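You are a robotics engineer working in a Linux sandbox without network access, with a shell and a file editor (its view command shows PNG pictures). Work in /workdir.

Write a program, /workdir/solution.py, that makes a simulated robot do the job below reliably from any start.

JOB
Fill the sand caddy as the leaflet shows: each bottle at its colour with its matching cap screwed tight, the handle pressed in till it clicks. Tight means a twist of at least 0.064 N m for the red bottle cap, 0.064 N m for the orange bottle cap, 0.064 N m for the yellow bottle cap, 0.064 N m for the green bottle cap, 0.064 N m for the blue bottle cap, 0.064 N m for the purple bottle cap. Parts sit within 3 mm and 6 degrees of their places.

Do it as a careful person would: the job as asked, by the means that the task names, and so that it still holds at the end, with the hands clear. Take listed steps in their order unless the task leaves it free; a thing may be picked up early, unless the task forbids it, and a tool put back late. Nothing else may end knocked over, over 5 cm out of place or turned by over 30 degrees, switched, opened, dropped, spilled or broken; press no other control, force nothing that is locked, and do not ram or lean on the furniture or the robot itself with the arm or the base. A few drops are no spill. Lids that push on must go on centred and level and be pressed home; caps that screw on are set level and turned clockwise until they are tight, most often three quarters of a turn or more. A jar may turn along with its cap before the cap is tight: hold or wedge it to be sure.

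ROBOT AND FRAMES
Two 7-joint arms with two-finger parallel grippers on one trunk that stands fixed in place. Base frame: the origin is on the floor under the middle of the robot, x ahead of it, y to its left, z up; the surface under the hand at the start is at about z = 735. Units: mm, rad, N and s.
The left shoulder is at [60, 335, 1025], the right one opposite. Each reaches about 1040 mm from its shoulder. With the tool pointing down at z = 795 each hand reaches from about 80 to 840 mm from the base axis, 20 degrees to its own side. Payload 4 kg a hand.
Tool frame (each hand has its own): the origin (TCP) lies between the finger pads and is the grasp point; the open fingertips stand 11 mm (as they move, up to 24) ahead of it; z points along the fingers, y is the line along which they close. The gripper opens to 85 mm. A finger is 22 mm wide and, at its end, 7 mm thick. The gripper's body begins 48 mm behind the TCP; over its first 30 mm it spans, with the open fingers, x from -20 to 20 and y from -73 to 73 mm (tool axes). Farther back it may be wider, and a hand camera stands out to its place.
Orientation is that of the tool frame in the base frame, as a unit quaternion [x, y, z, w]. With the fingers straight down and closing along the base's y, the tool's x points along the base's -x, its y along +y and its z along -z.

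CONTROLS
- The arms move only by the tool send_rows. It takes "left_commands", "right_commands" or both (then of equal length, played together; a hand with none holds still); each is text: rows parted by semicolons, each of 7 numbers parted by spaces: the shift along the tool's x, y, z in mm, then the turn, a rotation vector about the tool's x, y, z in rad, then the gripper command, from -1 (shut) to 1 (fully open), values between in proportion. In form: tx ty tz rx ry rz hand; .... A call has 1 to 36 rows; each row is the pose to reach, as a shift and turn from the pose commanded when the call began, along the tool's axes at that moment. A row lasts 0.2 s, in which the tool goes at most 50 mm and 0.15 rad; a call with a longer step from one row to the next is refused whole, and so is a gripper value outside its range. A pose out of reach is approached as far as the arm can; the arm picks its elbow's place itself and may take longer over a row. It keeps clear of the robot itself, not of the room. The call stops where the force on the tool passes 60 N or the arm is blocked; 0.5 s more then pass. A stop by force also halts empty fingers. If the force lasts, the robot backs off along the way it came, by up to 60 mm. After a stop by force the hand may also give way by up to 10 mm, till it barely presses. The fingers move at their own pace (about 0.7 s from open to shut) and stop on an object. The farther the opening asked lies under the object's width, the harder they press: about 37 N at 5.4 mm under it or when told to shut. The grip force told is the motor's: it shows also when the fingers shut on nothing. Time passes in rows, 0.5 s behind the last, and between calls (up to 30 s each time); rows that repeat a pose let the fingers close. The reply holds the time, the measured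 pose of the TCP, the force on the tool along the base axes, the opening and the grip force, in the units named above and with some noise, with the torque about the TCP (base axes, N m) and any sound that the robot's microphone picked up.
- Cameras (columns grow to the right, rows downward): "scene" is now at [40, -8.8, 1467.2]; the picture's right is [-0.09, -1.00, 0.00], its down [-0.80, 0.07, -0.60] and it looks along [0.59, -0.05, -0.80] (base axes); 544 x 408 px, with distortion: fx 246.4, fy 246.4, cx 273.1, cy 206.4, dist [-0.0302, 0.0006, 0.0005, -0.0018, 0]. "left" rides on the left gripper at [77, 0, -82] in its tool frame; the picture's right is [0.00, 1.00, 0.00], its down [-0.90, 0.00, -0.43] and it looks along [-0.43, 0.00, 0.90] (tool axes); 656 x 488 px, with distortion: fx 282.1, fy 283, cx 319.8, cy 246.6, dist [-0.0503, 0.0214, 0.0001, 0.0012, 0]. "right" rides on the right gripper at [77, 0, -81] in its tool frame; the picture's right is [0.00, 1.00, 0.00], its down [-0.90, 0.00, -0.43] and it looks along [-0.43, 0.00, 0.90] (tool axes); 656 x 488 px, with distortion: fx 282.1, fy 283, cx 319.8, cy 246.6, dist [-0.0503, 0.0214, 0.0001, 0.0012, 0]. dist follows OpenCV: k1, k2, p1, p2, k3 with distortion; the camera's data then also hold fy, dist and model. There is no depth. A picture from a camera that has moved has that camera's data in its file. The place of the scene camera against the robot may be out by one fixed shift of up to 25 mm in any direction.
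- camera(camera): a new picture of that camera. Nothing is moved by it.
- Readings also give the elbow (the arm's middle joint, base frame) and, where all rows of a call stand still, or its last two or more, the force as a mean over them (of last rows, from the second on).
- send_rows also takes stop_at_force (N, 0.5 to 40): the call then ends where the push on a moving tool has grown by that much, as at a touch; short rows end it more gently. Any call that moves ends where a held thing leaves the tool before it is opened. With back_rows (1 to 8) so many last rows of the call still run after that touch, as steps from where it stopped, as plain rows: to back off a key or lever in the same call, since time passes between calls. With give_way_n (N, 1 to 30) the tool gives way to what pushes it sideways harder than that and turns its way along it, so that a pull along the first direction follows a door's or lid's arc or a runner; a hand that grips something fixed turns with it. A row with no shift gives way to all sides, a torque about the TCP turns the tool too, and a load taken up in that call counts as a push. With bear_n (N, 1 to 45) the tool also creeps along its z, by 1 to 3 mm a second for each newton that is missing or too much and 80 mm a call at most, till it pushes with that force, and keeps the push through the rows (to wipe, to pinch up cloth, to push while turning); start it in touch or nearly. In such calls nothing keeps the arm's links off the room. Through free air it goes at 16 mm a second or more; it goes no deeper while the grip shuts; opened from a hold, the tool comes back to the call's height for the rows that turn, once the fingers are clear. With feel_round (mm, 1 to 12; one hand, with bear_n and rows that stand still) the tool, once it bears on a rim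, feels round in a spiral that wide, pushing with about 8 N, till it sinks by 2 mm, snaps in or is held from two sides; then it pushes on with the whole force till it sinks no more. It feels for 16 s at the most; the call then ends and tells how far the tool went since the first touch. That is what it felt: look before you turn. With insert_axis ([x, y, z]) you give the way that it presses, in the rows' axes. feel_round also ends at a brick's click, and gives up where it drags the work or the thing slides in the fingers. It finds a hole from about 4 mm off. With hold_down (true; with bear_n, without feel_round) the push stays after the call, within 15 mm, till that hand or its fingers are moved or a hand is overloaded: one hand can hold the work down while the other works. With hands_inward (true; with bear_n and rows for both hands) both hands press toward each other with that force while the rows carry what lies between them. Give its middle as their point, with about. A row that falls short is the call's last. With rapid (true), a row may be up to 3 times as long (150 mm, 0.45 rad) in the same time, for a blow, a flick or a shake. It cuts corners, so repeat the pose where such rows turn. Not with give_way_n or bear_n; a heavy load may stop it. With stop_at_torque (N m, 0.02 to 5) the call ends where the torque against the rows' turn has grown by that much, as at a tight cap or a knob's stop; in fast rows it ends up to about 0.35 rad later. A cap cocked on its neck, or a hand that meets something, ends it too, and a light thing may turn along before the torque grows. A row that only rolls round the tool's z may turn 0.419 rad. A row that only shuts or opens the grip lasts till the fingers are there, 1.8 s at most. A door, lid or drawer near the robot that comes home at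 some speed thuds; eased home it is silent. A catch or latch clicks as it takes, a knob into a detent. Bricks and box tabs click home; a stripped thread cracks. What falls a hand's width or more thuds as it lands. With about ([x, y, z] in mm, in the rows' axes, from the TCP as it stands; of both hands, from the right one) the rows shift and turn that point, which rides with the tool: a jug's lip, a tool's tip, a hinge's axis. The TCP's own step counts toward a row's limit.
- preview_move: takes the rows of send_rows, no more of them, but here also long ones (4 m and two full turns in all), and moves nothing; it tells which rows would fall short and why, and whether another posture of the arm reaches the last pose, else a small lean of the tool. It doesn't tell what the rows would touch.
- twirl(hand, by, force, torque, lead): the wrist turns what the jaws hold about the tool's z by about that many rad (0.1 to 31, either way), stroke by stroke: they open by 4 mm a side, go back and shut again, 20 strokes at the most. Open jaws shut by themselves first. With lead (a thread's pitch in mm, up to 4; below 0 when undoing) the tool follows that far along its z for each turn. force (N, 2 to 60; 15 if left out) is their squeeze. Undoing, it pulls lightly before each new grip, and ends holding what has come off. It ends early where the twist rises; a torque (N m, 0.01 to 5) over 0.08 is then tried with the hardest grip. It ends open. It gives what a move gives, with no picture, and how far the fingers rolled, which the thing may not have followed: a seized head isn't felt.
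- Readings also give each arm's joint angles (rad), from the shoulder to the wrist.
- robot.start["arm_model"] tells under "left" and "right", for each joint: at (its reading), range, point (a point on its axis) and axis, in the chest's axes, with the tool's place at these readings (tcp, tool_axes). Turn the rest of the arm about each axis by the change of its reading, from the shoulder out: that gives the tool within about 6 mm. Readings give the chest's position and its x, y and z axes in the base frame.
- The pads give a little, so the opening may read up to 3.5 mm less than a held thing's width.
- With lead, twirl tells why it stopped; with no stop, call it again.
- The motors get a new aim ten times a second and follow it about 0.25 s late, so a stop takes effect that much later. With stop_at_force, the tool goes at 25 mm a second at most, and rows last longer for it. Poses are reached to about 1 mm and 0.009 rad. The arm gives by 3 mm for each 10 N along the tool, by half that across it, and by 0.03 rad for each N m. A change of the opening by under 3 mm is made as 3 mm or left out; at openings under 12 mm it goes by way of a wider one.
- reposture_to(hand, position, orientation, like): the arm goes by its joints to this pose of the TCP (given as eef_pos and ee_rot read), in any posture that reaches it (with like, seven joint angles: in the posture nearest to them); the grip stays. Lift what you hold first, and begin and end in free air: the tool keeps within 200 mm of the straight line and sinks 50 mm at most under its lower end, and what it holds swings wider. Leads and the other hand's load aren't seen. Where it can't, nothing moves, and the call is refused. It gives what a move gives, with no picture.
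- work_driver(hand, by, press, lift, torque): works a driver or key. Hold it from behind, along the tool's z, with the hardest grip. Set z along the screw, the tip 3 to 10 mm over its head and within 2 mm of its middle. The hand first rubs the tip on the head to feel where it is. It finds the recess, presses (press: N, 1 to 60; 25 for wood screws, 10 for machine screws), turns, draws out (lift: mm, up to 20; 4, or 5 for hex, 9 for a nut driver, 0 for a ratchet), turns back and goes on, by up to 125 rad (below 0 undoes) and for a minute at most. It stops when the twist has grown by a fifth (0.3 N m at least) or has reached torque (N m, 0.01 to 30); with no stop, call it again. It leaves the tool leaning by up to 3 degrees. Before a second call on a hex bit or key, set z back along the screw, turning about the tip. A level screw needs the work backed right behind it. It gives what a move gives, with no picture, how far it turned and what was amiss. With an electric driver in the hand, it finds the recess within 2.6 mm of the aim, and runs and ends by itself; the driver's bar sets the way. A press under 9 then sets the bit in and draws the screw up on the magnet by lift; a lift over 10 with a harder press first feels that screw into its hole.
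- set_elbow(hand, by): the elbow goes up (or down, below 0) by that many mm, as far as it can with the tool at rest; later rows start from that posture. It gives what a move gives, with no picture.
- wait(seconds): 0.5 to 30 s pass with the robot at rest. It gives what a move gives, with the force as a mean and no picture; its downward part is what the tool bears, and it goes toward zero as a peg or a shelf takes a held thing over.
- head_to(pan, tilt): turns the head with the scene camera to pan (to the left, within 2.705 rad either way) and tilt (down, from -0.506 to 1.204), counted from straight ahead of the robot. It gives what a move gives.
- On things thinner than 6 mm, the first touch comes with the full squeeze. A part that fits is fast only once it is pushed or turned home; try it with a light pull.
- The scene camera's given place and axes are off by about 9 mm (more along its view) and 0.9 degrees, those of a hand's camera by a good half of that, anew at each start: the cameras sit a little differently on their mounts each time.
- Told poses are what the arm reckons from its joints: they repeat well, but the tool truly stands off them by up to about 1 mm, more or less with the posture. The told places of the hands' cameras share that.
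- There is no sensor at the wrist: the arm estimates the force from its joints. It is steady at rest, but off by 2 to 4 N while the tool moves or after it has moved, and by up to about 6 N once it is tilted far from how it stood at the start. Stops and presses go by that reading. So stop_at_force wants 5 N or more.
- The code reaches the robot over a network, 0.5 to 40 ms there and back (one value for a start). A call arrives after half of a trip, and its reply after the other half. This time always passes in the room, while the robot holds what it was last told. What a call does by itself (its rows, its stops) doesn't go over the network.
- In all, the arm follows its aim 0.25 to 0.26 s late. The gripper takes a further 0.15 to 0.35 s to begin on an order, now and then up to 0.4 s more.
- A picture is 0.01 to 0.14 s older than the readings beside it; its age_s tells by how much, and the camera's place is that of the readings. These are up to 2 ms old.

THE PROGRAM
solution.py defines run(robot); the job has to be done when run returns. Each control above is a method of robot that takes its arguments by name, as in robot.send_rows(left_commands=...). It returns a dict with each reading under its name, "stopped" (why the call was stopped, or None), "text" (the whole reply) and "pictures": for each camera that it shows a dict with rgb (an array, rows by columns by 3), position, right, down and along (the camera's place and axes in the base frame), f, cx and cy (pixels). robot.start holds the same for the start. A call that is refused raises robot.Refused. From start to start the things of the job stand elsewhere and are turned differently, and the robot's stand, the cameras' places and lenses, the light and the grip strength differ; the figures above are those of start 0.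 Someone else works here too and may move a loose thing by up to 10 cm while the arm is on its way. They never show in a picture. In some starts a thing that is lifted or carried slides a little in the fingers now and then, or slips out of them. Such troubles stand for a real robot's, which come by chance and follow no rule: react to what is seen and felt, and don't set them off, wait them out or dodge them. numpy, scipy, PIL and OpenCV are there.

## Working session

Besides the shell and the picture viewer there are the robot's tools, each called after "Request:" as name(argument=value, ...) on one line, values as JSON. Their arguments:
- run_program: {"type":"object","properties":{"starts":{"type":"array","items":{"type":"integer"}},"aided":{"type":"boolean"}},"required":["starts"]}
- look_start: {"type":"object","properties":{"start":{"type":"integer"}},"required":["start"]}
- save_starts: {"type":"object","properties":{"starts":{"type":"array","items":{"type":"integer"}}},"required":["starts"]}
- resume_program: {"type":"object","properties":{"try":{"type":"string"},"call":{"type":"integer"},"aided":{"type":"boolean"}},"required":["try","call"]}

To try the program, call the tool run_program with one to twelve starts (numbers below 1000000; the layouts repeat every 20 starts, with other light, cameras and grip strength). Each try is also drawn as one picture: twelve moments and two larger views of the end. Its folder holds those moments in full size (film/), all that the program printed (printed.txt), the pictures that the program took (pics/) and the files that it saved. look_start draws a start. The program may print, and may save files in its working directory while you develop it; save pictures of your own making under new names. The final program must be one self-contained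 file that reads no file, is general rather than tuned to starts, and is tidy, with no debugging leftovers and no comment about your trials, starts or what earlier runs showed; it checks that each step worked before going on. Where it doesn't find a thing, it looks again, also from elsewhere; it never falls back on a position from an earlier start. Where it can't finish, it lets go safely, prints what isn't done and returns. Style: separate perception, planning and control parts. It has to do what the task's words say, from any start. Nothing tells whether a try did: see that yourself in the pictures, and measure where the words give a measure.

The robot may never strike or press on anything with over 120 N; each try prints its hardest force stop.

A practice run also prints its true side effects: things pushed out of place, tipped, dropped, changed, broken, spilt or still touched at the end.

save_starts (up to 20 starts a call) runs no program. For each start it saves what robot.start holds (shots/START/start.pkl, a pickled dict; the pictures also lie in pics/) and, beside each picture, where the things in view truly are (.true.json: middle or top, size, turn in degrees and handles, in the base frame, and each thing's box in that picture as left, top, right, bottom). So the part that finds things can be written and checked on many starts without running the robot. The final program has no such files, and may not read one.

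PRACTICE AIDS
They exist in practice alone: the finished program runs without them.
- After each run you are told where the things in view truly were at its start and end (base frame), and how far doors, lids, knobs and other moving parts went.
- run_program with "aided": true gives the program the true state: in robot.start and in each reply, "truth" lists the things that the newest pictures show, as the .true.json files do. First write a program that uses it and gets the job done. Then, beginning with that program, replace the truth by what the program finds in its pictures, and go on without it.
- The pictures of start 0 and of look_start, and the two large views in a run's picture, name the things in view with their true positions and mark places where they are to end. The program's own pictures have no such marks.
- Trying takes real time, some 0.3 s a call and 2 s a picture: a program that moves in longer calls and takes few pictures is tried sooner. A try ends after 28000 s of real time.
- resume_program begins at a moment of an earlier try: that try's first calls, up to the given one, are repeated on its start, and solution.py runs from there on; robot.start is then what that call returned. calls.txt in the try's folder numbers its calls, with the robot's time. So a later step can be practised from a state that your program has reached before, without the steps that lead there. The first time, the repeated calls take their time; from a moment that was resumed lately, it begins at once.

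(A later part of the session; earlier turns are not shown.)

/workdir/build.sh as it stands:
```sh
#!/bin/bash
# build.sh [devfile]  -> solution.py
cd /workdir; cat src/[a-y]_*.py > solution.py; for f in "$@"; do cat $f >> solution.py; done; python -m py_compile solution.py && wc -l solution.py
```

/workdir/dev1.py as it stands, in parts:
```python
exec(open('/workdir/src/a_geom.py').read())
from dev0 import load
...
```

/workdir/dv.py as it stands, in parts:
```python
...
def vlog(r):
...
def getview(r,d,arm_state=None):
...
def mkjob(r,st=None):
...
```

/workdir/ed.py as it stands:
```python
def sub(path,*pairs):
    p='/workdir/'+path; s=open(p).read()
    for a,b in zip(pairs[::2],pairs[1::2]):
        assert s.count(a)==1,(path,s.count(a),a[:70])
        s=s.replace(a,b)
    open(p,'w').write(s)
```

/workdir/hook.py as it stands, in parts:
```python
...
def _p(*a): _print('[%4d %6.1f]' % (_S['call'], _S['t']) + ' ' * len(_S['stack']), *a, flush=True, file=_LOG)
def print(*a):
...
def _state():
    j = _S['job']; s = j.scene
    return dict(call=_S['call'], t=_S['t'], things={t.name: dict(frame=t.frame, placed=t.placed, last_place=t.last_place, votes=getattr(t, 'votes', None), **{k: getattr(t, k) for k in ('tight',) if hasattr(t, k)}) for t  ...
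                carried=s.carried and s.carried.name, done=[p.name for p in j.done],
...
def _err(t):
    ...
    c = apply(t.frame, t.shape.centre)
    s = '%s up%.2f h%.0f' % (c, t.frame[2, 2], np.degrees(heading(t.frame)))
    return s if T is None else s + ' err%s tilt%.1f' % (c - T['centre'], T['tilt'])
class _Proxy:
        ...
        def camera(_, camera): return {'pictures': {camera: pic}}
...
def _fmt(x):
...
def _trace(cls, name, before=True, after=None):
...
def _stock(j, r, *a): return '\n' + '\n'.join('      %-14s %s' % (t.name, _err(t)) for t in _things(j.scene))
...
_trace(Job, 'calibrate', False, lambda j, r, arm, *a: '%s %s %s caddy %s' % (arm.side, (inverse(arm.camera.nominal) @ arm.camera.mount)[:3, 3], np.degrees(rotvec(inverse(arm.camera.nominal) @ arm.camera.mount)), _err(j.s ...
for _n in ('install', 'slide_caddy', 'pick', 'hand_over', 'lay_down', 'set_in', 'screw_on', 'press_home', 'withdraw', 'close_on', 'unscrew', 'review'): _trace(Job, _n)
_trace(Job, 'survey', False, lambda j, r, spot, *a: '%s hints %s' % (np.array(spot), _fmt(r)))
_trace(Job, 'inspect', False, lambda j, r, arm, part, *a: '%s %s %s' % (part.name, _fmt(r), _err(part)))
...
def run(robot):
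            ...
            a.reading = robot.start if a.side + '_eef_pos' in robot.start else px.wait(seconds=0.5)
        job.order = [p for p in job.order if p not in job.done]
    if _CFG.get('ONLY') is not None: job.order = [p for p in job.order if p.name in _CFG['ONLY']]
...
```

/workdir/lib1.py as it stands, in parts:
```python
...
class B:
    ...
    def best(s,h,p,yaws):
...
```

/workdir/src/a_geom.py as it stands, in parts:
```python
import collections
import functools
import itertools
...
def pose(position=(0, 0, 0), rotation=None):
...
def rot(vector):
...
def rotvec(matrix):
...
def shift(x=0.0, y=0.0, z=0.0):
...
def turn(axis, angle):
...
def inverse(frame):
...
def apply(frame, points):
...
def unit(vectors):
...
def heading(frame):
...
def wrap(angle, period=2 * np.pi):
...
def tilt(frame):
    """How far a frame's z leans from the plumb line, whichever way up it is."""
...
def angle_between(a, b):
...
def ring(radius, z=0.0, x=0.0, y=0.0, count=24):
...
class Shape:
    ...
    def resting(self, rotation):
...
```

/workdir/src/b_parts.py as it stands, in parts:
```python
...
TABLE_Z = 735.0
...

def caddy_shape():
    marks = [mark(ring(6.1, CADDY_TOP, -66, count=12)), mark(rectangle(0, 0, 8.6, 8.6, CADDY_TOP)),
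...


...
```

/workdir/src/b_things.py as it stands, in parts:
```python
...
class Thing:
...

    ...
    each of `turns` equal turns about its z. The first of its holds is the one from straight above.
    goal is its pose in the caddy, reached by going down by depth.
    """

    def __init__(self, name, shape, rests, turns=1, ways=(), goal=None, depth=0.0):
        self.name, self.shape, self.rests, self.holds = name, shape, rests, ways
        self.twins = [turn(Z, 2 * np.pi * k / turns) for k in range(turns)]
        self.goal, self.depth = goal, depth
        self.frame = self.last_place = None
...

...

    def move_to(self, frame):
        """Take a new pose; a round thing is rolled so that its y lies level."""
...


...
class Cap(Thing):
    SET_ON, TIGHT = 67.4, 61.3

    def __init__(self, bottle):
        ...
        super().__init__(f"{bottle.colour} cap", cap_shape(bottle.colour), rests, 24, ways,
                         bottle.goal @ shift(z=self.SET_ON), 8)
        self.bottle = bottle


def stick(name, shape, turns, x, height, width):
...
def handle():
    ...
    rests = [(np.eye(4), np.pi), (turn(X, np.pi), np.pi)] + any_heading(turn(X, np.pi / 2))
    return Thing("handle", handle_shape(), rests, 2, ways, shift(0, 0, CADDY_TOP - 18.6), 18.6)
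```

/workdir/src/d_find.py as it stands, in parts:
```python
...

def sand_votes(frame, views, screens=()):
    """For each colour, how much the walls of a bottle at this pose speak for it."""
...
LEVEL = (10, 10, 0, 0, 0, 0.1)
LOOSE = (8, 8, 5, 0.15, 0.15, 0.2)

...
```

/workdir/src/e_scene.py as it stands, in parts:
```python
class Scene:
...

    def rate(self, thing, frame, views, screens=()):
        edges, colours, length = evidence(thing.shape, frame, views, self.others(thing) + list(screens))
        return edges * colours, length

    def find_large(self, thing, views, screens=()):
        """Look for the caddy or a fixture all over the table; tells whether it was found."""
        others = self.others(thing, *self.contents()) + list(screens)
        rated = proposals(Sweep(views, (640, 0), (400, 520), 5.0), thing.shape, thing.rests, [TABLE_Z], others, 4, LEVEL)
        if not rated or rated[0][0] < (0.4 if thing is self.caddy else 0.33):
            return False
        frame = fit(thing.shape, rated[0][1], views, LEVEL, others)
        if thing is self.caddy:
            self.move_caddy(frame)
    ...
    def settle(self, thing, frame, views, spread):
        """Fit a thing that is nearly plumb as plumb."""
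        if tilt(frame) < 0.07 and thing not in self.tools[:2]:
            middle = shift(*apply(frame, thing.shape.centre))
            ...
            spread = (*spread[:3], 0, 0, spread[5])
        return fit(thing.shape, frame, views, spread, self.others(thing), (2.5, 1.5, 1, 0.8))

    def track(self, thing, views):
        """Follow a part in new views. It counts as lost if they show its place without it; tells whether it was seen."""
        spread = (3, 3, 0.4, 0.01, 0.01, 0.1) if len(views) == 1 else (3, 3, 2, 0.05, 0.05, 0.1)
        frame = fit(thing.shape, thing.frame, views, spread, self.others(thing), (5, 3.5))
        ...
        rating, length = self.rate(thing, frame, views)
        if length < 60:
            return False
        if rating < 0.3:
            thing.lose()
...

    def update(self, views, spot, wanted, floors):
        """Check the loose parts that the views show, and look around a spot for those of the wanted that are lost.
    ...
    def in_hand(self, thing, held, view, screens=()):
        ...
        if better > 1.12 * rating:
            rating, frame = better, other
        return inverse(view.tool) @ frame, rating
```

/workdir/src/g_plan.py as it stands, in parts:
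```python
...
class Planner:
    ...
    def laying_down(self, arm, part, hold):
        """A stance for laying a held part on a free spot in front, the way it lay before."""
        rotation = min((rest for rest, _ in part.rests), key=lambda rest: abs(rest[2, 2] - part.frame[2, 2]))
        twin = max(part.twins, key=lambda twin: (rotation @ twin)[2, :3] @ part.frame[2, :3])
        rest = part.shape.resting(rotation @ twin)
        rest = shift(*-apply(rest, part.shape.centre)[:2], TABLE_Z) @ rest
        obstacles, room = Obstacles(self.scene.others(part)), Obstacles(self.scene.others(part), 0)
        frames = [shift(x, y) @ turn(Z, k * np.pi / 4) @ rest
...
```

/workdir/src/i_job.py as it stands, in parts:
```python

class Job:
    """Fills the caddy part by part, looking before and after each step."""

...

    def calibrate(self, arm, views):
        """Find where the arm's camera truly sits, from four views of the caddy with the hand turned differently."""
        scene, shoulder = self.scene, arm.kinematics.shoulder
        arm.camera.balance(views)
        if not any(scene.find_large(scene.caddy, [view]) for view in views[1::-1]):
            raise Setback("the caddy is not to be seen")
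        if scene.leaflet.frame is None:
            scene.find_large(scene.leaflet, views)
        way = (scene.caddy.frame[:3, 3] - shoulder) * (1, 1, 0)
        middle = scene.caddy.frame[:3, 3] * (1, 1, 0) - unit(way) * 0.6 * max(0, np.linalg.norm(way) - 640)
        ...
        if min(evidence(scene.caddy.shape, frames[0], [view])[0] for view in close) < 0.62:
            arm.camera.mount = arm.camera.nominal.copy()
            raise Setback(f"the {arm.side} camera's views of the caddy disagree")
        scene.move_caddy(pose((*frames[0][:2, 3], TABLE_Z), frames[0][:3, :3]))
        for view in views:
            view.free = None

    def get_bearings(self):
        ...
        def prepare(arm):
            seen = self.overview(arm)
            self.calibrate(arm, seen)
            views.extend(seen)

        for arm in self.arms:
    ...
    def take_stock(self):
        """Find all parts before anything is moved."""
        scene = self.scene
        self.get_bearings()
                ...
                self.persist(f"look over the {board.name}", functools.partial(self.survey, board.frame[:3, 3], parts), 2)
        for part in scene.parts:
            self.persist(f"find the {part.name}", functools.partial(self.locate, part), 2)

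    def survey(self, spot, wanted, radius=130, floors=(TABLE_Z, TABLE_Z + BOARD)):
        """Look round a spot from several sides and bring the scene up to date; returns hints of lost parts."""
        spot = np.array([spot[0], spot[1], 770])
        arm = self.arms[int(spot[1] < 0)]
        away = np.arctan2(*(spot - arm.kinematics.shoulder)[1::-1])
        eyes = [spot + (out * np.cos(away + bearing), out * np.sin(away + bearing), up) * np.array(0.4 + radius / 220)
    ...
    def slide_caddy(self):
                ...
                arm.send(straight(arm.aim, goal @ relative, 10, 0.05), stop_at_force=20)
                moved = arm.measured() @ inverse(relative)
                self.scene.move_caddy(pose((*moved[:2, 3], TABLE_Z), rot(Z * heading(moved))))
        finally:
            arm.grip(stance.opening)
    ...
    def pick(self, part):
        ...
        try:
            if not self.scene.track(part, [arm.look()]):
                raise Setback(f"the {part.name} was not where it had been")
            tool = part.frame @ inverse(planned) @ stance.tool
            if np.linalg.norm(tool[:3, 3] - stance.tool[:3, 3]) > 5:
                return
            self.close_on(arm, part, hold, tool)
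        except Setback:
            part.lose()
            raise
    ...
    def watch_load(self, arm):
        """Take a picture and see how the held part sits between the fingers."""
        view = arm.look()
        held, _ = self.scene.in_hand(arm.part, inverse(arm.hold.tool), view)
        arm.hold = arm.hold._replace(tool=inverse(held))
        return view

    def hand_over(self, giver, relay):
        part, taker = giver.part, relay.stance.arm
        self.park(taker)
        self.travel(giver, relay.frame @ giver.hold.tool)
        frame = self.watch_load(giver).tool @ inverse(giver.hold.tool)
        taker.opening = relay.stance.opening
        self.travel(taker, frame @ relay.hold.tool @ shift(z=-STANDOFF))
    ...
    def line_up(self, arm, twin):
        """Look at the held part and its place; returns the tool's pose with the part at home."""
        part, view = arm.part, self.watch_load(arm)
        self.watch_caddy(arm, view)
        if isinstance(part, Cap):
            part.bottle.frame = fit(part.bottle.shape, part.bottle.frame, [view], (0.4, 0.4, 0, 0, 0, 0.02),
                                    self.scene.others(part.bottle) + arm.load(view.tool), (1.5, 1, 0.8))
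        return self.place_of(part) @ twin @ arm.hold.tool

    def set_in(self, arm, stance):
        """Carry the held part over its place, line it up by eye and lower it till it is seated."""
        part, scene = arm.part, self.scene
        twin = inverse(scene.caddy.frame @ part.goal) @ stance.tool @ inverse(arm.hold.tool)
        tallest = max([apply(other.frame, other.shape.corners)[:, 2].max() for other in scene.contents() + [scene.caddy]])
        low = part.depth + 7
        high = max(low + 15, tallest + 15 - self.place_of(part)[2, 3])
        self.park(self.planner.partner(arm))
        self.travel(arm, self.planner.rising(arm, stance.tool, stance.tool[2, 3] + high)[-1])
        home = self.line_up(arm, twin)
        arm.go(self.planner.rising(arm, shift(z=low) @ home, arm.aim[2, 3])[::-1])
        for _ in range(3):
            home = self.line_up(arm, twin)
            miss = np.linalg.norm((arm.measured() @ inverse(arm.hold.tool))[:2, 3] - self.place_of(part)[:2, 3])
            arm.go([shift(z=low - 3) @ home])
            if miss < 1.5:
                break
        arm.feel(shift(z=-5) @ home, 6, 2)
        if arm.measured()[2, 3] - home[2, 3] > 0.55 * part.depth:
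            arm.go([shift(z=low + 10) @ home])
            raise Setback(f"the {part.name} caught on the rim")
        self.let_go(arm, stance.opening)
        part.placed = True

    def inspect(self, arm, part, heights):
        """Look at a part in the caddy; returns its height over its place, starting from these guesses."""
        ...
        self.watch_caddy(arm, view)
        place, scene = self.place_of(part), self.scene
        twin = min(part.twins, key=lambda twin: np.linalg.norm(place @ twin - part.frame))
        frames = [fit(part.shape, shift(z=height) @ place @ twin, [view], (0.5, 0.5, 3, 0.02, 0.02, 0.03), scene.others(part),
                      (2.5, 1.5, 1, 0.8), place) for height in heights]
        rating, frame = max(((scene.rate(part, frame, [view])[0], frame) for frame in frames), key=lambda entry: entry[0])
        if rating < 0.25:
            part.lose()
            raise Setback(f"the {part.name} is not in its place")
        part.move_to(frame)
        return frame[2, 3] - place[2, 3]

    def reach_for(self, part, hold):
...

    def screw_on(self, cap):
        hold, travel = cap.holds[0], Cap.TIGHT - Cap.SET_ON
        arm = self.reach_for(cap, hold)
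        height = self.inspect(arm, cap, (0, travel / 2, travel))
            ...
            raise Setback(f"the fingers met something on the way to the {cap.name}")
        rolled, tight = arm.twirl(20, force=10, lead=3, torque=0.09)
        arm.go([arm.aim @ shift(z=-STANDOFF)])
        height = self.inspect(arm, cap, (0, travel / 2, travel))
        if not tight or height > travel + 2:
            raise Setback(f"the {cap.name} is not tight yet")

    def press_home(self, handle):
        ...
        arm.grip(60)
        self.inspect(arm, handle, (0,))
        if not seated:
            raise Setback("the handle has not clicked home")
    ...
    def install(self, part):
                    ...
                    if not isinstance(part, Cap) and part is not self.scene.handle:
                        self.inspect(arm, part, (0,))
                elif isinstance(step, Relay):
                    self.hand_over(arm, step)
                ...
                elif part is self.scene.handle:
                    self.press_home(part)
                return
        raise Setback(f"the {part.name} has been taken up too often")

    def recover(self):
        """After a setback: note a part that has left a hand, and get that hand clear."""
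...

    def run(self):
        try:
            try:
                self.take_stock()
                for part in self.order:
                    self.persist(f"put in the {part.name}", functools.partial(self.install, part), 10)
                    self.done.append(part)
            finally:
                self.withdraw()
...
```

View /workdir/v/a.png

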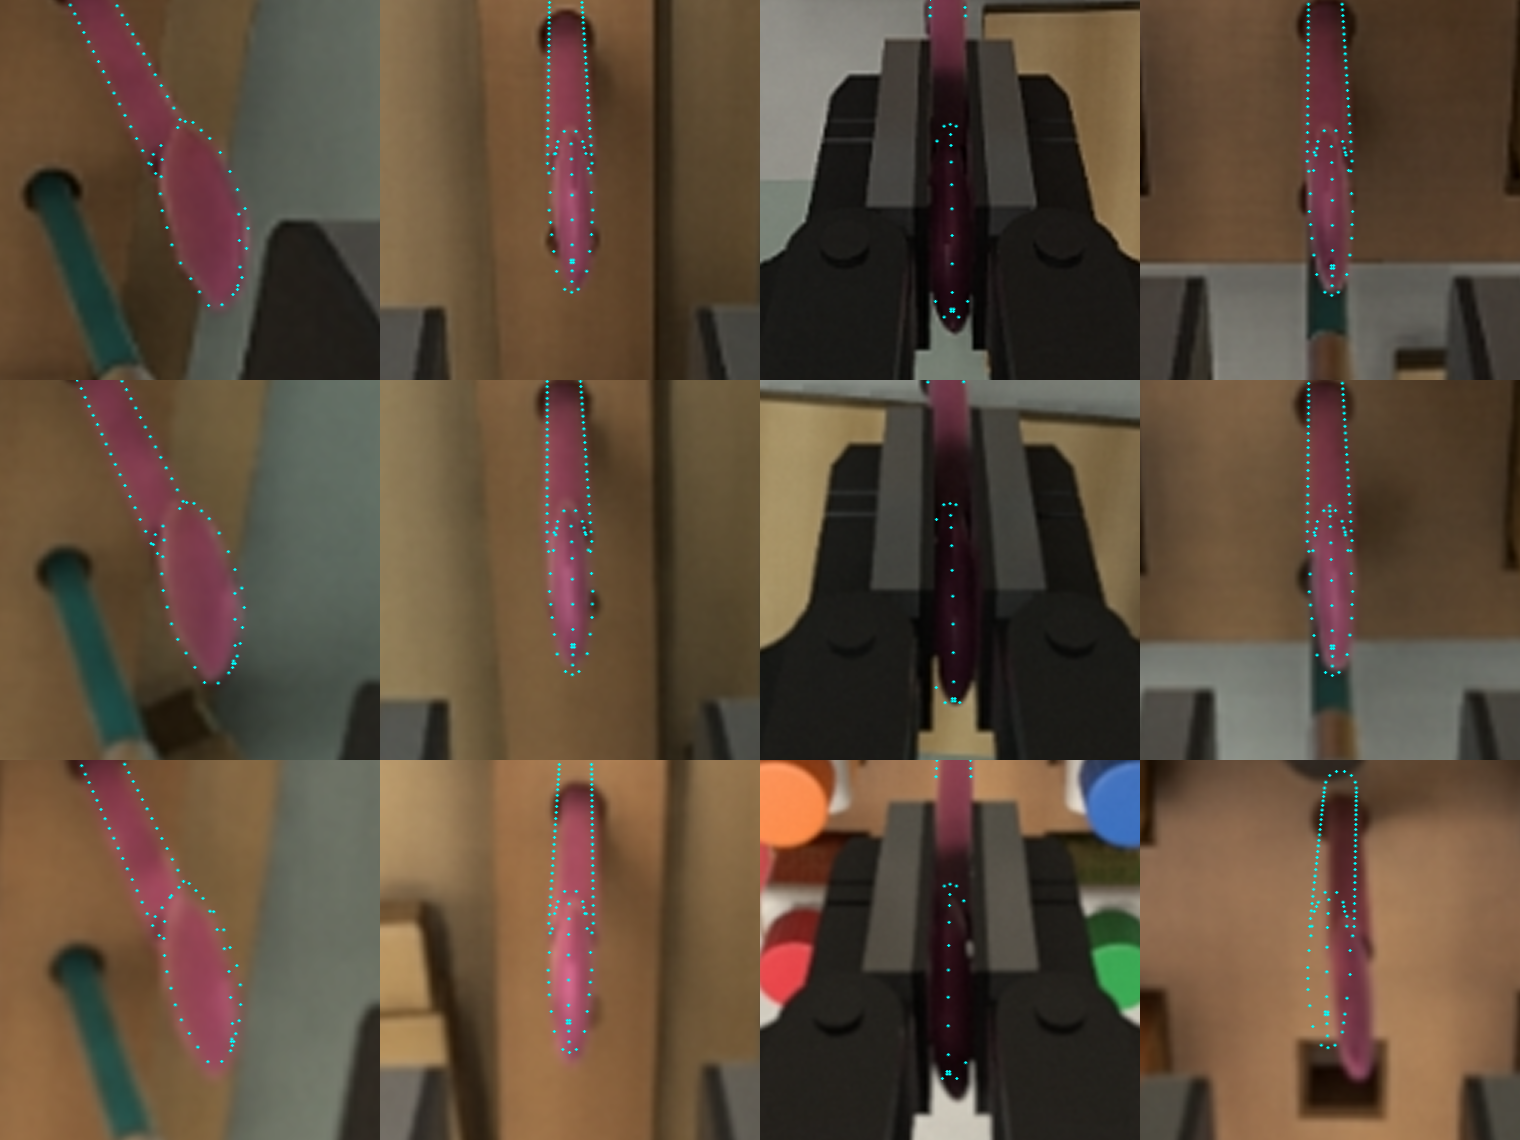

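```bash
cd /workdir; cat > q1.py <<'E'
exec(open('dv.py').read())
rng=np.random.default_rng(0)
for r in sorted(os.path.basename(x) for x in glob.glob('runs/014_*')):
    L=vlog(r); good=collections.defaultdict(list); bad=[]
    for n,(k,d) in enumerate(L.items()):
        if 'file' not in d or d['stack'][-1] not in('line_up','inspect'): continue
        v=getview(r,d); j=mkjob(r,d['state']); s=j.scene
        arm=[a for a in j.arms if a.side==d['side']][0]
        sc=s.others(s.caddy)+arm.load(v.tool)
        F=fit(s.caddy.shape,s.caddy.frame,[v],LEVEL,sc,(3,2,1.2,0.8))
        good[d['side']].append(evidence(s.caddy.shape,F,[v],sc)[0])
        if n%3==0:
            a=rng.uniform(0,6.28); G=shift(*rng.uniform(22,90)*np.array([np.cos(a),np.sin(a)]))@F@turn(Z,rng.normal()*0.1*rng.integers(2))
            s.move_caddy(G); sc=s.others(s.caddy)+arm.load(v.tool)
            G=fit(s.caddy.shape,G,[v],LEVEL,sc,(3,2,1.2,0.8)); bad.append(evidence(s.caddy.shape,G,[v],sc)[0])
    print(r,{k:np.percentile(x,[0,10,50]) for k,x in good.items()},'moved',np.percentile(bad,[50,90,100]))
E
OMP_NUM_THREADS=1 python q1.py; head -8 runs/014_start40/log.txt runs/014_start45/log.txt | cut -c1-170; grep -h 'calibrate ->' runs/014*/log.txt | cut -c1-170
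```

```text
014_start40 {'left': array([0.67, 0.81, 0.89]), 'right': array([0.77, 0.83, 0.89])} moved [0.1  0.21 0.29]
014_start41 {'left': array([0.41, 0.53, 0.69]), 'right': array([0.83, 0.85, 0.92])} moved [0.09 0.2  0.44]
014_start42 {'left': array([0.77, 0.8 , 0.83]), 'right': array([0.82, 0.87, 0.92])} moved [0.09 0.13 0.14]
014_start43 {'left': array([0.89, 0.91, 0.93]), 'right': array([0.89, 0.91, 0.94])} moved [0.09 0.12 0.13]
014_start45 {'left': array([0.79, 0.84, 0.86])} moved [0.14 0.17 0.19]
014_start49 {'left': array([0.88, 0.9 , 0.93]), 'right': array([0.83, 0.84, 0.86])} moved [0.1  0.23 0.46]
014_start54 {'left': array([0.83, 0.88, 0.92]), 'right': array([0.81, 0.84, 0.88])} moved [0.12 0.17 0.27]
014_start57 {'left': array([0.76, 0.82, 0.86]), 'right': array([0.78, 0.86, 0.91])} moved [0.11 0.2  0.23]
014_start59 {'left': array([0.67, 0.84, 0.93]), 'right': array([0.83, 0.83, 0.9 ])} moved [0.13 0.17 0.29]
==> runs/014_start40/log.txt <==
[   0    0.0] take_stock
[   9   27.3]   find_large -> caddy False LOST true [532.  -5. 749.]
[   9   27.3]   find_large -> caddy False LOST true [532.  -5. 749.]
[   9   27.3]  !! Trying to get the bearings of the left camera: the caddy is not to be seen.
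[  15   36.0]   find_large -> caddy False LOST true [532.  -5. 749.]
[  15   36.0]   find_large -> caddy True [535.    5.4 749. ] up1.00 h-2 err[ 3.  10.4 -0. ] tilt0.0 cpu1.1
[  15   36.0]   find_large -> leaflet False LOST cpu1.4
[  26   62.9]  calibrate -> left [  2.5  -4.3 -12.5] [-0.1  0.2 -0.4] caddy [532.5  -4.5 749. ] up1.00 h-3 err[0.5 0.5 0. ] tilt0.0 cpu5.1

==> runs/014_start45/log.txt <==
[   0    0.0] take_stock
[   9   26.9]   find_large -> caddy True [601.4  34.3 749. ] up1.00 h-99 err[ 1.4  3.3 -0. ] tilt0.0
[   9   26.9]   find_large -> leaflet True [889.6   4.9 874.3] up1.00 h1 cpu1.3
[  19   51.2]  calibrate -> left [-5.9  1.9 -3. ] [ 0.5  0.2 -0.1] caddy [599.2  30.8 749. ] up1.00 h-99 err[-0.8 -0.2  0. ] tilt0.0 cpu3.9
[  28   73.2]   find_large -> caddy False [599.2  30.8 749. ] up1.00 h-99 err[-0.8 -0.2  0. ] tilt0.0 cpu1.1
[  28   73.2]   find_large -> caddy False [599.2  30.8 749. ] up1.00 h-99 err[-0.8 -0.2  0. ] tilt0.0 cpu1.1
[  28   73.2]  !! Trying to get the bearings of the right camera: the caddy is not to be seen.
[  34   82.3]   find_large -> caddy False [599.2  30.8 749. ] up1.00 h-99 err[-0.8 -0.2  0. ] tilt0.0 cpu1.0
[  26   62.9]  calibrate -> left [  2.5  -4.3 -12.5] [-0.1  0.2 -0.4] caddy [532.5  -4.5 749. ] up1.00 h-3 err[0.5 0.5 0. ] tilt0.0 cpu5.1
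[  45  107.3]  calibrate -> right [1.6 4.2 5.9] [ 0.  -0.2  0.2] caddy [532.   -5.6 749. ] up1.00 h-3 err[ 0.  -0.6  0. ] tilt0.0 cpu4.6
[  19   50.8]  calibrate -> left [-0.3  0.2 -1.9] [-0.1  0.8  0.5] caddy [715.7 -49.8 749. ] up1.00 h81 err[ 0.7 -1.8  0. ] tilt0.0 cpu4.1
[  38   97.0]  calibrate -> right [ 5.7 -1.   2.1] [-0.8 -0.2  0.4] caddy [714.8 -47.8 749. ] up1.00 h81 err[-0.2  0.2  0. ] tilt0.0 cpu4.3
[  17   45.9]  calibrate -> left [ 1.6 -1.6 -2.9] [-0.9 -0.1  0.2] caddy [595.4 -27.7 749. ] up1.00 h-81 err[ 0.4 -0.7  0. ] tilt0.0 cpu4.2
[  35   88.2]  calibrate -> right [-1.7 -2.2  0.7] [-0.1  0.2  0.3] caddy [595.7 -27.5 749. ] up1.00 h-82 err[ 0.7 -0.5  0. ] tilt0.0 cpu2.8
[  17   47.2]  calibrate -> left [-3.2  2.2  9.7] [ 0.1 -0.1  0.1] caddy [ 646.6 -116.8  749. ] up1.00 h89 err[0.6 0.2 0. ] tilt0.0 cpu4.6
[  34   87.2]  calibrate -> right [-0.  -0.3  1.1] [-0.4  0.1 -0.5] caddy [ 645.9 -117.4  749. ] up1.00 h89 err[-0.1 -0.4  0. ] tilt0.0 cpu3.8
[  19   51.2]  calibrate -> left [-5.9  1.9 -3. ] [ 0.5  0.2 -0.1] caddy [599.2  30.8 749. ] up1.00 h-99 err[-0.8 -0.2  0. ] tilt0.0 cpu3.9
[  44  105.5]  calibrate -> right [  2.4   3.5 -10.4] [-0.4 -0.7  0.2] caddy [598.7  31.3 749. ] up1.00 h-99 err[-1.3  0.3  0. ] tilt0.0 cpu3.9
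[  19   51.7]  calibrate -> left [ 1.4 -0.8  1.9] [-0.2  0.2 -0.1] caddy [611.1  38.5 749. ] up1.00 h-159 err[0.1 0.5 0. ] tilt0.0 cpu3.9
[  38   96.6]  calibrate -> right [ 5.2  3.6 -2.5] [-0.2  0.5 -0.6] caddy [610.7  39.5 749. ] up1.00 h-159 err[-0.3  1.5  0. ] tilt0.0 cpu2.5
[  17   45.9]  calibrate -> left [ 0.9  0.6 -7.5] [-0.4  0.3 -0.3] caddy [ 575.6 -137.3  749. ] up1.00 h-94 err[-0.4  0.7  0. ] tilt0.0 cpu4.0
[  35   89.0]  calibrate -> right [-0.3 -6.4  3.6] [0.1 0.8 0.2] caddy [ 576.4 -137.8  749. ] up1.00 h-94 err[0.4 0.2 0. ] tilt0.0 cpu4.2
[  19   51.8]  calibrate -> left [ 1.7  0.3 -2.6] [-0.1  0.2 -0.4] caddy [639.3  17.4 749. ] up1.00 h-89 err[-0.7  0.4  0. ] tilt0.0 cpu4.0
[  38   97.0]  calibrate -> right [-1.2  3.2 -0.1] [-0.1 -0.1  0. ] caddy [638.4  17.6 749. ] up1.00 h-89 err[-1.6  0.6  0. ] tilt0.0 cpu2.6
[  20   52.6]  calibrate -> left [-3.7 -2.4  0.8] [ 0.  -0.2  0.2] caddy [533.9 -27.8 749. ] up1.00 h-105 err[-0.1  0.2  0. ] tilt0.0 cpu4.2
[  39   97.5]  calibrate -> right [ 1.6  0.2 -6.5] [-0.1 -0.1 -0.2] caddy [533.6 -27.8 749. ] up1.00 h-105 err[-0.4  0.2  0. ] tilt0.0 cpu2.7
```

```bash
cd /workdir; cat > e1.py <<'E'
from ed import sub
sub('src/d_find.py',
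'''def sand_votes(''','''def right_way_round(frame, views, screens=()):
    """A cap's pose, turned end for end if need be: its open end shows a bright rim round a dark inside."""
    doubt = 0.0
    for view, (z, outward) in itertools.product(views, ((0, -1), (18, 1))):
        facing = outward * unit(view.eye - apply(frame, (0, 0, z))) @ frame[:3, 2]
        rings = [apply(frame, ring(radius, z)) for radius in (12.8, 9.5)]
        shown = view.shows(rings[0], screens)
        if facing > 0.4 and shown.sum() > 10:
            rim, inside = (sample(view.smooth(), view.project(points[shown])[None])[0].max(1) + 5 for points in rings)
            doubt += outward * facing * (np.median(np.log(rim / inside)) - 0.22)
    return frame @ shift(z=18) @ turn(Y, np.pi) if doubt > 0 else frame


def sand_votes(''')
sub('src/e_scene.py',
'''    def rate(self, thing, frame, views, screens=()):
        edges, colours, length = evidence(thing.shape, frame, views, self.others(thing) + list(screens))
        return edges * colours, length

    def find_large(self, thing, views, screens=()):
        """Look for the caddy or a fixture all over the table; tells whether it was found."""
        others = self.others(thing, *self.contents()) + list(screens)
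        rated = proposals(Sweep(views, (640, 0), (400, 520), 5.0), thing.shape, thing.rests, [TABLE_Z], others, 4, LEVEL)
        if not rated or rated[0][0] < (0.4 if thing is self.caddy else 0.33):
            return False
        frame = fit(thing.shape, rated[0][1], views, LEVEL, others)
''','''    def rate(self, thing, frame, views):
        """How sure it is that a thing is where it is expected, and how much of it shows. Glare can wash out its colour."""
        edges, colours, length = evidence(thing.shape, frame, views, self.others(thing))
        return edges * (0.3 + 0.7 * colours), length

    def find_large(self, thing, views, spread=LEVEL):
        """Look for the caddy or a fixture all over the table; tells whether it was found."""
        others = self.others(thing, *self.contents())
        rated = proposals(Sweep(views, (640, 0), (400, 520), 5.0), thing.shape, thing.rests, [TABLE_Z], others, 4, spread)
        if not rated or rated[0][0] < (0.4 if thing is self.caddy else 0.33):
            return False
        frame = on_table(fit(thing.shape, rated[0][1], views, spread, others))
''',
'''        """Fit a thing that is nearly plumb as plumb."""
''','''        """Fit a thing closely: as plumb if it is nearly so, and as resting on the table or a board if it nearly does."""
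''',
'''        return fit(thing.shape, frame, views, spread, self.others(thing), (2.5, 1.5, 1, 0.8))
''','''        others = self.others(thing)
        frame = fit(thing.shape, frame, views, spread, others, (2.5, 1.5, 1))
        lowest = apply(frame, thing.shape.corners)[:, 2].min()
        gap = min((lowest - floor for floor in (TABLE_Z, TABLE_Z + BOARD)), key=abs)
        if abs(gap) < 3:
            frame, spread = shift(z=-gap) @ frame, (*spread[:2], 0.1, *spread[3:])
        frame = fit(thing.shape, frame, views, spread, others, (1.5, 0.8))
        return right_way_round(frame, views, others) if isinstance(thing, Cap) else frame
''',
'''        if length < 60:
            return False
''','''        if length < least:
            return False
''',
'''    def track(self, thing, views):
        """Follow a part in new views. It counts as lost if they show its place without it; tells whether it was seen."""
''','''    def track(self, thing, views, least=60):
        """Follow a part in new views; tells whether it was seen.

        It counts as lost if they would show so many pixels of its outline and do not.
        """
''',
'''    def update(self''','''    def neighbours_stayed(self, part, view):
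        """Whether the loose parts round this one are where they were, as far as the view shows them."""
        near = [other for other in self.parts if other is not part and other.frame is not None and not other.placed and
                np.linalg.norm((other.frame - part.frame)[:2, 3]) < 130]
        for other in near:
            known = other.frame
            if self.track(other, [view], 150):
                other.frame = known
        return all(other.frame is not None for other in near)

    def fit_seated(self, part, place, views, heights=(0,)):
        """Follow a part that is in the caddy, starting from these heights over its place; tells whether it is there."""
        twin = min(part.twins, key=lambda twin: np.linalg.norm(place @ twin - part.frame))
        if part in self.tools:
            leans = [np.eye(4)] + [turn(axis, 0.06) for axis in ring(1, count=6)]
            starts, spread = [place @ lean @ twin for lean in leans], (0.5, 0.5, 0.4, 0.04, 0.04, 0.1)
        else:
            starts, spread = [shift(z=height) @ place @ twin for height in heights], (0.5, 0.5, 3, 0.02, 0.02, 0.03)
        frames = [fit(part.shape, start, views, spread, self.others(part), (2.5, 1.5, 1, 0.8), place) for start in starts]
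        (rating, length), frame = max(((self.rate(part, frame, views), frame) for frame in frames), key=lambda entry: entry[0])
        if rating >= 0.25:
            part.move_to(frame)
        return rating >= 0.25 or length < 40

    def update(self''',
'''            rating, frame = better, other
''','''            rating, frame = better, other
        if isinstance(thing, Cap):
            frame = right_way_round(frame, [view], screens)
''')
sub('src/b_parts.py',
'''def caddy_shape():''','''def on_table(frame):
    return pose((*frame[:2, 3], TABLE_Z), rot(Z * heading(frame)))


def caddy_shape():''')
sub('src/b_things.py',
'''    goal is its pose in the caddy, reached by going down by depth.
    """

    def __init__(self, name, shape, rests, turns=1, ways=(), goal=None, depth=0.0):''',
'''    goal is its pose in the caddy, reached by going down by depth; set in lightly, it may stay short of that by slack.
    """

    def __init__(self, name, shape, rests, turns=1, ways=(), goal=None, depth=0.0, slack=2.5):''',
'''self.goal, self.depth = goal, depth''','''self.goal, self.depth, self.slack = goal, depth, slack''',
'''shift(z=self.SET_ON), 8)''','''shift(z=self.SET_ON), 8, 4)''',
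'''shift(0, 0, CADDY_TOP - 18.6), 18.6)''','''shift(0, 0, CADDY_TOP - 18.6), 18.6, 10)''',
'''    def move_to(self''','''    def askew(self, place):
        """Whether the thing leans or, unless it is round, is turned by more than half of what its place allows."""
        turned = 0 if len(self.twins) > 4 else wrap(heading(inverse(place) @ self.frame), 2 * np.pi / len(self.twins))
        return tilt(self.frame) > 0.045 or abs(turned) > 0.07

    def move_to(self''')
sub('src/g_plan.py',
'''        """A stance for laying a held part on a free spot in front, the way it lay before."""
        rotation = min((rest for rest, _ in part.rests), key=lambda rest: abs(rest[2, 2] - part.frame[2, 2]))
        twin = max(part.twins, key=lambda twin: (rotation @ twin)[2, :3] @ part.frame[2, :3])
        rest = part.shape.resting(rotation @ twin)
        rest = shift(*-apply(rest, part.shape.centre)[:2], TABLE_Z) @ rest
''','''        """A stance for laying a held part on a free spot in front, in the way that suits the hold best."""
        rotation = min((rest @ twin for rest, _ in part.rests for twin in part.twins), key=lambda way: lean_of(way @ hold.tool))
        if lean_of(rotation @ hold.tool) > MAX_LEAN:
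            rotation = plumb_tool((0, 0, 0), 0) @ inverse(hold.tool)
        rest = part.shape.resting(rotation)
        lowest = apply(rest @ hold.tool, hand_shape(round(hold.width)).corners)[:, 2].min()
        rest = shift(*-apply(rest, part.shape.centre)[:2], TABLE_Z + max(0, 1 - lowest)) @ rest
''')
sub('src/i_job.py',
'''    def calibrate(self, arm, views):
        """Find where the arm's camera truly sits, from four views of the caddy with the hand turned differently."""
        scene, shoulder = self.scene, arm.kinematics.shoulder
        arm.camera.balance(views)
        if not any(scene.find_large(scene.caddy, [view]) for view in views[1::-1]):
            raise Setback("the caddy is not to be seen")
        if scene.leaflet.frame is None:
            scene.find_large(scene.leaflet, views)
        way =''','''    def calibrate(self, arm):
        """Find where the arm's camera truly sits, from four views of the caddy with the hand turned differently."""
        scene, shoulder, mount = self.scene, arm.kinematics.shoulder, arm.camera.mount
        self.park(self.planner.partner(arm))
        arm.opening = 85
        way =''',
'''            arm.camera.mount = arm.camera.nominal.copy()
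            raise Setback(f"the {arm.side} camera's views of the caddy disagree")
        scene.move_caddy(pose((*frames[0][:2, 3], TABLE_Z), frames[0][:3, :3]))
        for view in views:
            view.free = None
''','''            arm.camera.mount = mount
            scene.find_large(scene.caddy, close[-1:], UNCALIBRATED)
            raise Setback(f"the {arm.side} camera's views of the caddy disagree")
        scene.move_caddy(on_table(frames[0]))
''',
'''            self.calibrate(arm, seen)
            views.extend(seen)
''','''            arm.camera.balance(seen)
            if not any(scene.find_large(scene.caddy, [view], UNCALIBRATED) for view in (seen[1], seen[0], seen[2])):
                raise Setback("the caddy is not to be seen")
            if scene.leaflet.frame is None:
                scene.find_large(scene.leaflet, seen)
            self.calibrate(arm)
            for view in seen:
                view.free = None
            views.extend(seen)
''',
'''        """Find all parts before anything is moved."""
''','''        """Find all parts before anything is moved; then draw the caddy near, if need be, and calibrate on it there."""
''',
'''        for part in scene.parts:
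            self.persist(f"find the {part.name}", functools.partial(self.locate, part), 2)
''','''        for part in scene.parts:
            with contextlib.suppress(Setback):
                self.persist(f"find the {part.name}", functools.partial(self.locate, part), 1)
        if not self.planner.caddy_in_reach(scene.caddy.frame):
            self.persist("draw the caddy near", self.slide_caddy, 4)
            for arm in sorted(self.arms, key=lambda arm: arm.aim[2, 3]):
                self.persist(f"calibrate the {arm.side} camera", functools.partial(self.calibrate, arm), 3)
''',
'''                moved = arm.measured() @ inverse(relative)
                self.scene.move_caddy(pose((*moved[:2, 3], TABLE_Z), rot(Z * heading(moved))))
''','''                self.scene.move_caddy(on_table(arm.measured() @ inverse(relative)))
''',
'''        try:
            if not self.scene.track(part, [arm.look()]):
                raise Setback(f"the {part.name} was not where it had been")
            tool = part.frame @ inverse(planned) @ stance.tool
            if np.linalg.norm(tool[:3, 3] - stance.tool[:3, 3]) > 5:
                return
            self.close_on(arm, part, hold, tool)
''','''        view = arm.look()
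        try:
            if not self.scene.track(part, [view]):
                raise Setback(f"the {part.name} was not where it had been")
            if not self.scene.neighbours_stayed(part, view):
                raise Setback(f"something near the {part.name} has been moved")
            tool = part.frame @ inverse(planned) @ stance.tool
            if np.linalg.norm(tool[:3, 3] - stance.tool[:3, 3]) > 5:
                return
            self.close_on(arm, part, hold, tool)
''',
'''        part, view = arm.part, self.watch_load(arm)
        self.watch_caddy(arm, view)
        if isinstance(part, Cap):
            part.bottle.frame = fit(part.bottle.shape, part.bottle.frame, [view], (0.4, 0.4, 0, 0, 0, 0.02),
                                    self.scene.others(part.bottle) + arm.load(view.tool), (1.5, 1, 0.8))
        return self.place_of(part) @ twin @ arm.hold.tool
''','''        part, view = arm.part, self.watch_load(arm)
        self.watch_caddy(arm, view)
        if isinstance(part, Cap):
            part.bottle.frame = fit(part.bottle.shape, part.bottle.frame, [view], (0.4, 0.4, 0, 0, 0, 0.02),
                                    self.scene.others(part.bottle) + arm.load(view.tool), (1.5, 1, 0.8))
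        home = self.place_of(part) @ twin @ arm.hold.tool
        if angle_between(home[:3, 2], view.tool[:3, 2]) > 0.25 + lean_of(view.tool @ inverse(arm.kinematics.eased(home)) @ turn(X, np.pi)) * 0:
            raise Setback(f"the {part.name} has turned in the hand")
        return home

    @staticmethod
    def lower(arm, home):
        """Lower the held part to its place; where it meets the rim, try again a little to each side. Tells whether it went in."""
        part = arm.part
        for nudge in NUDGES:
            target = shift(*nudge) @ home
            arm.go([shift(z=part.depth + 4) @ target])
            for force in (6, 14):
                arm.feel(shift(z=-5) @ target, force, 2)
                height = arm.measured()[2, 3] - home[2, 3]
                if height < part.slack:
                    return True
                if height > part.depth - 4:
                    break
            arm.go([shift(z=part.depth + 4) @ target])
        return False
'''.replace(''' + lean_of(view.tool @ inverse(arm.kinematics.eased(home)) @ turn(X, np.pi)) * 0''','').replace('> 0.25:','> 0.35:'),
'''            arm.go([shift(z=low - 3) @ home])
            if miss < 1.5:
                break
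        arm.feel(shift(z=-5) @ home, 6, 2)
        if arm.measured()[2, 3] - home[2, 3] > 0.55 * part.depth:
            arm.go([shift(z=low + 10) @ home])
            raise Setback(f"the {part.name} caught on the rim")
''','''            if miss < 1.5:
                break
            arm.go([shift(z=low) @ home])
        if not self.lower(arm, home):
            self.lay_down(arm)
            raise Setback(f"the {part.name} did not go in")
''',
'''    def inspect(self, arm, part, heights):''','''    def inspect(self, arm, part, heights=(0,)):''',
'''        place, scene = self.place_of(part), self.scene
        twin = min(part.twins, key=lambda twin: np.linalg.norm(place @ twin - part.frame))
        frames = [fit(part.shape, shift(z=height) @ place @ twin, [view], (0.5, 0.5, 3, 0.02, 0.02, 0.03), scene.others(part),
                      (2.5, 1.5, 1, 0.8), place) for height in heights]
        rating, frame = max(((scene.rate(part, frame, [view])[0], frame) for frame in frames), key=lambda entry: entry[0])
        if rating < 0.25:
            part.lose()
            raise Setback(f"the {part.name} is not in its place")
        part.move_to(frame)
        return frame[2, 3] - place[2, 3]
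''','''        place = self.place_of(part)
        if not self.scene.fit_seated(part, place, [view], heights):
            part.lose()
            raise Setback(f"the {part.name} is not in its place")
        return part.frame[2, 3] - place[2, 3]
''',
'''    def screw_on(self, cap):
        hold, travel = cap.holds[0], Cap.TIGHT - Cap.SET_ON
''','''    def set_straight(self, part):
        """Grip a part that stands askew in its hole, and stand it straight without taking it out."""
        hold = part.holds[0]
        for _ in range(3):
            if not part.askew(self.place_of(part)):
                return
            arm = self.reach_for(part, hold)
            self.inspect(arm, part)
            if not part.askew(self.place_of(part)):
                return
            tool = min((part.frame @ twin @ hold.tool for twin in part.twins), key=lambda tool: np.linalg.norm(tool - arm.aim))
            opening = arm.opening
            self.close_on(arm, part, hold, tool)
            upright = min((self.place_of(part) @ twin @ arm.hold.tool for twin in part.twins),
                          key=lambda other: np.linalg.norm(rotvec(inverse(other) @ tool)))
            arm.send(straight(arm.aim, shift(z=1.5) @ upright, 2, 0.03), stop_at_force=10)
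            arm.feel(shift(z=-4) @ upright, 6, 2)
            self.let_go(arm, opening)
            self.inspect(arm, part)

    def screw_on(self, cap):
        """Turn a cap till the twist rises. If that happens before it is down, it is cocked: then take it off again."""
        hold, travel = cap.holds[0], Cap.TIGHT - Cap.SET_ON
''',
'''        rolled, tight = arm.twirl(20, force=10, lead=3, torque=0.09)
        arm.go([arm.aim @ shift(z=-STANDOFF)])
        height = self.inspect(arm, cap, (0, travel / 2, travel))
        if not tight or height > travel + 2:
            raise Setback(f"the {cap.name} is not tight yet")
''','''        rolled, tight = arm.twirl(20, force=10, lead=Cap.PITCH, torque=Cap.TORQUE)
        cap.rolled += rolled
        gripped = arm.aim
        arm.go([gripped @ shift(z=-STANDOFF)])
        height = self.inspect(arm, cap, (0, travel / 2, travel))
        whole_way = cap.rolled * Cap.PITCH / (2 * np.pi) > -0.9 * travel
        if tight and height < travel + (4 if whole_way else 1.5):
            return
        if tight or cap.rolled > 35:
            self.take_off(arm, cap, gripped)
        raise Setback(f"the {cap.name} is not tight yet")

    def take_off(self, arm, cap, tool):
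        """Undo a cap and keep it in the hand."""
        hold = cap.holds[0]
        arm.feel(tool, 6)
        arm.twirl(-16, force=20, lead=-Cap.PITCH)
        arm.grip(0)
        if arm.grips(hold.width):
            arm.part, arm.hold, self.scene.carried = cap, hold, cap
            cap.placed, cap.rolled = False, 0.0
            if not arm.send(straight(arm.aim, shift(z=30) @ arm.aim, 3), stop_at_force=8):
                return
            arm.part = arm.hold = self.scene.carried = None
            cap.placed = True
        arm.grip(42)
        arm.go([shift(z=STANDOFF) @ tool])
''',
'''        self.inspect(arm, handle, (0,))
''','''        self.inspect(arm, handle)
''',
'''                        self.inspect(arm, part, (0,))
''','''                        self.inspect(arm, part)
''',
'''                    self.press_home(part)
                return
''','''                    self.press_home(part)
                elif part in self.scene.tools:
                    self.set_straight(part)
                return
''',
'''    def recover(self):''','''    def review(self):
        """Look the filled caddy over from two sides; returns the parts that are missing or askew."""
        scene = self.scene
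        spot = apply(scene.caddy.frame, (0, 0, 60))
        arm = min(self.arms, key=lambda arm: np.linalg.norm(arm.aim[:3, 3] - spot))
        views = self.look_from(arm, spot, 110, [spot + (-70, side * 90, 230) for side in (-1, 1)])
        self.watch_caddy(arm, views[-1])
        for part in scene.contents():
            height = Cap.TIGHT - Cap.SET_ON if isinstance(part, Cap) else 0
            if not isinstance(part, Bottle) and not scene.fit_seated(part, self.place_of(part), views, (height,)):
                part.lose()
        return [part for part in self.order if not part.placed or (part in scene.tools and part.askew(self.place_of(part)))]

    def recover(self):''',
'''    def run(self):
        try:
            try:
                self.take_stock()
                for part in self.order:
                    self.persist(f"put in the {part.name}", functools.partial(self.install, part), 10)
                    self.done.append(part)
''','''    def work_through(self, parts):
        self.done = [part for part in self.done if part not in parts]
        for part in parts:
            self.persist(f"put in the {part.name}", functools.partial(self.install, part), 12)
            self.done.append(part)

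    def run(self):
        try:
            try:
                self.take_stock()
                self.work_through(self.order)
                self.work_through(self.persist("look the caddy over", self.review, 3))
''',
'''class Job:
''','''NUDGES = np.vstack([np.zeros(3), ring(1.6, count=6), apply(turn(Z, np.pi / 6), ring(3, count=6))])


class Job:
''')
sub('src/d_find.py','''LOOSE = (''','''UNCALIBRATED = (10, 10, 15, 0.01, 0.01, 0.1)
LOOSE = (''')
sub('src/a_geom.py','import functools','import contextlib\nimport functools')
sub('src/b_things.py','''    SET_ON, TIGHT = 67.4, 61.3
''','''    """SET_ON and TIGHT are heights over the bottle's foot; rolled is how far the fingers have turned it since it was set on."""

    SET_ON, TIGHT, PITCH, TORQUE = 67.4, 61.3, 3.0, 0.09
''','''        self.bottle = bottle
''','''        self.bottle = bottle
        self.rolled = 0.0
''')
sub('hook.py',"for k in ('tight',)","for k in ('rolled',)","'unscrew', 'review'","'take_off', 'set_straight'",
"_trace(Job, 'survey'","_trace(Job, 'review', True, lambda j, r, *a: _fmt(r) + _stock(j, r))\n_trace(Scene, 'neighbours_stayed', False, lambda s, r, *a: not r and 'lost ' + _fmt([p for p in s.parts if p.frame is None]))\n_trace(Job, 'survey'",
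"s = '%s up%.2f h%.0f' % (c, t.frame[2, 2], np.degrees(heading(t.frame)))","s = '%s t%.1f h%.0f' % (c, np.degrees(np.arccos(np.clip(t.frame[2, 2], -1, 1))), np.degrees(heading(t.frame)))",
"' err%s tilt%.1f' % (c - T['centre'], T['tilt'])","' err%s t%.0f h%.0f' % (c - T['centre'], T['tilt'], T['yaw'])",
"        job.order = [p for p in job.order if p not in job.done]","        job.order = [p for p in job.order if p not in job.done]; job.done = []")
E
python e1.py && ./build.sh hook.py; grep -n "turned in the hand" -B3 src/i_job.py
```

```text
2150 solution.py
282-                                    self.scene.others(part.bottle) + arm.load(view.tool), (1.5, 1, 0.8))
283-        home = self.place_of(part) @ twin @ arm.hold.tool
284-        if angle_between(home[:3, 2], view.tool[:3, 2]) > 0.35:
285:            raise Setback(f"the {part.name} has turned in the hand")
```

```bash
cd /workdir; cat > e1.py <<'E'
from ed import sub
sub('src/i_job.py',
'''        part, view = arm.part, self.watch_load(arm)
        self.watch_caddy(arm, view)
''','''        part, before = arm.part, arm.hold.tool
        view = self.watch_load(arm)
        if angle_between(before[:3, 2], arm.hold.tool[:3, 2]) > 0.2:
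            raise Setback(f"the {part.name} has turned in the hand")
        self.watch_caddy(arm, view)
''',
'''        home = self.place_of(part) @ twin @ arm.hold.tool
        if angle_between(home[:3, 2], view.tool[:3, 2]) > 0.35:
            raise Setback(f"the {part.name} has turned in the hand")
        return home
''','''        return self.place_of(part) @ twin @ arm.hold.tool
''',
'''        arm.grip(0)
        if arm.grips(hold.width):
            arm.part, arm.hold, self.scene.carried = cap, hold, cap
            cap.placed, cap.rolled = False, 0.0
            if not arm.send(straight(arm.aim, shift(z=30) @ arm.aim, 3), stop_at_force=8):
                return
            arm.part = arm.hold = self.scene.carried = None
            cap.placed = True
        arm.grip(42)
        arm.go([shift(z=STANDOFF) @ tool])
''','''        if arm.read("width") < hold.width + 2:
            arm.grip(0)
            arm.part, arm.hold, self.scene.carried = cap, hold, cap
            cap.placed, cap.rolled = False, 0.0
        arm.send(straight(arm.aim, shift(z=STANDOFF) @ tool, 6))
''')
E
python e1.py && ./build.sh hook.py; grep -n 'install' runs/014_start42/log.txt | head -20
cat > cfg.py <<'E'
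RESUME=('014_start42',None)
def main(job,G):
    import numpy as np
    globals().update({k:v for k,v in G.items() if not k.startswith('__') and k!='main'})
    cap=job.scene.caps[0]; hold=cap.holds[0]
    arm=job.reach_for(cap,hold)
    h=job.inspect(arm,cap,(0,-3,-6))
    tool=plumb_tool(job.place_of(cap)[:3,3]+(0,0,27-6),heading(arm.aim))
    arm.opening=42; arm.go([shift(z=25)@tool]); arm.feel(tool,6)
    arm.grip(0); base=np.array(job.robot.wait(seconds=1)[arm.side+'_ft_torque']); a0=arm.aim
    for k in range(1,14):
        arm.send([a0@turn(Z,-0.004*k*1.5)]*3); arm.aim=a0@turn(Z,-0.004*k*1.5)
        r=job.robot.wait(seconds=0.6)
        _p(k,np.round((np.array(r[arm.side+'_ft_torque'])-base)*1000),round(float(rotvec(inverse(a0)@arm.measured())[2]),4))
    arm.grip(42); arm.go([shift(z=65)@tool])
    job.take_off(arm,cap,tool)
    _p({k:v for k,v in arm.reading.items() if k in('text',)})
    job.work_through([cap])
    job.withdraw()
E
```

```text
2145 solution.py
33:[  60  179.0] install red bottle
51:[  90  232.8] install orange bottle
66:[ 107  253.1] install yellow bottle
81:[ 124  275.8] install red cap
101:[ 147  372.1] install orange cap
121:[ 169  455.2] install yellow cap
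140:[ 191  536.1] install green bottle
160:[ 223  587.2] install blue bottle
175:[ 241  612.3] install purple bottle
190:[ 258  632.8] install green cap
210:[ 281  719.6] install blue cap
230:[ 303  802.8] install purple cap
250:[ 325  886.5] install brush
265:[ 343  916.7] install spoon
280:[ 360  938.2] install funnel
295:[ 376  961.0] install handle
```

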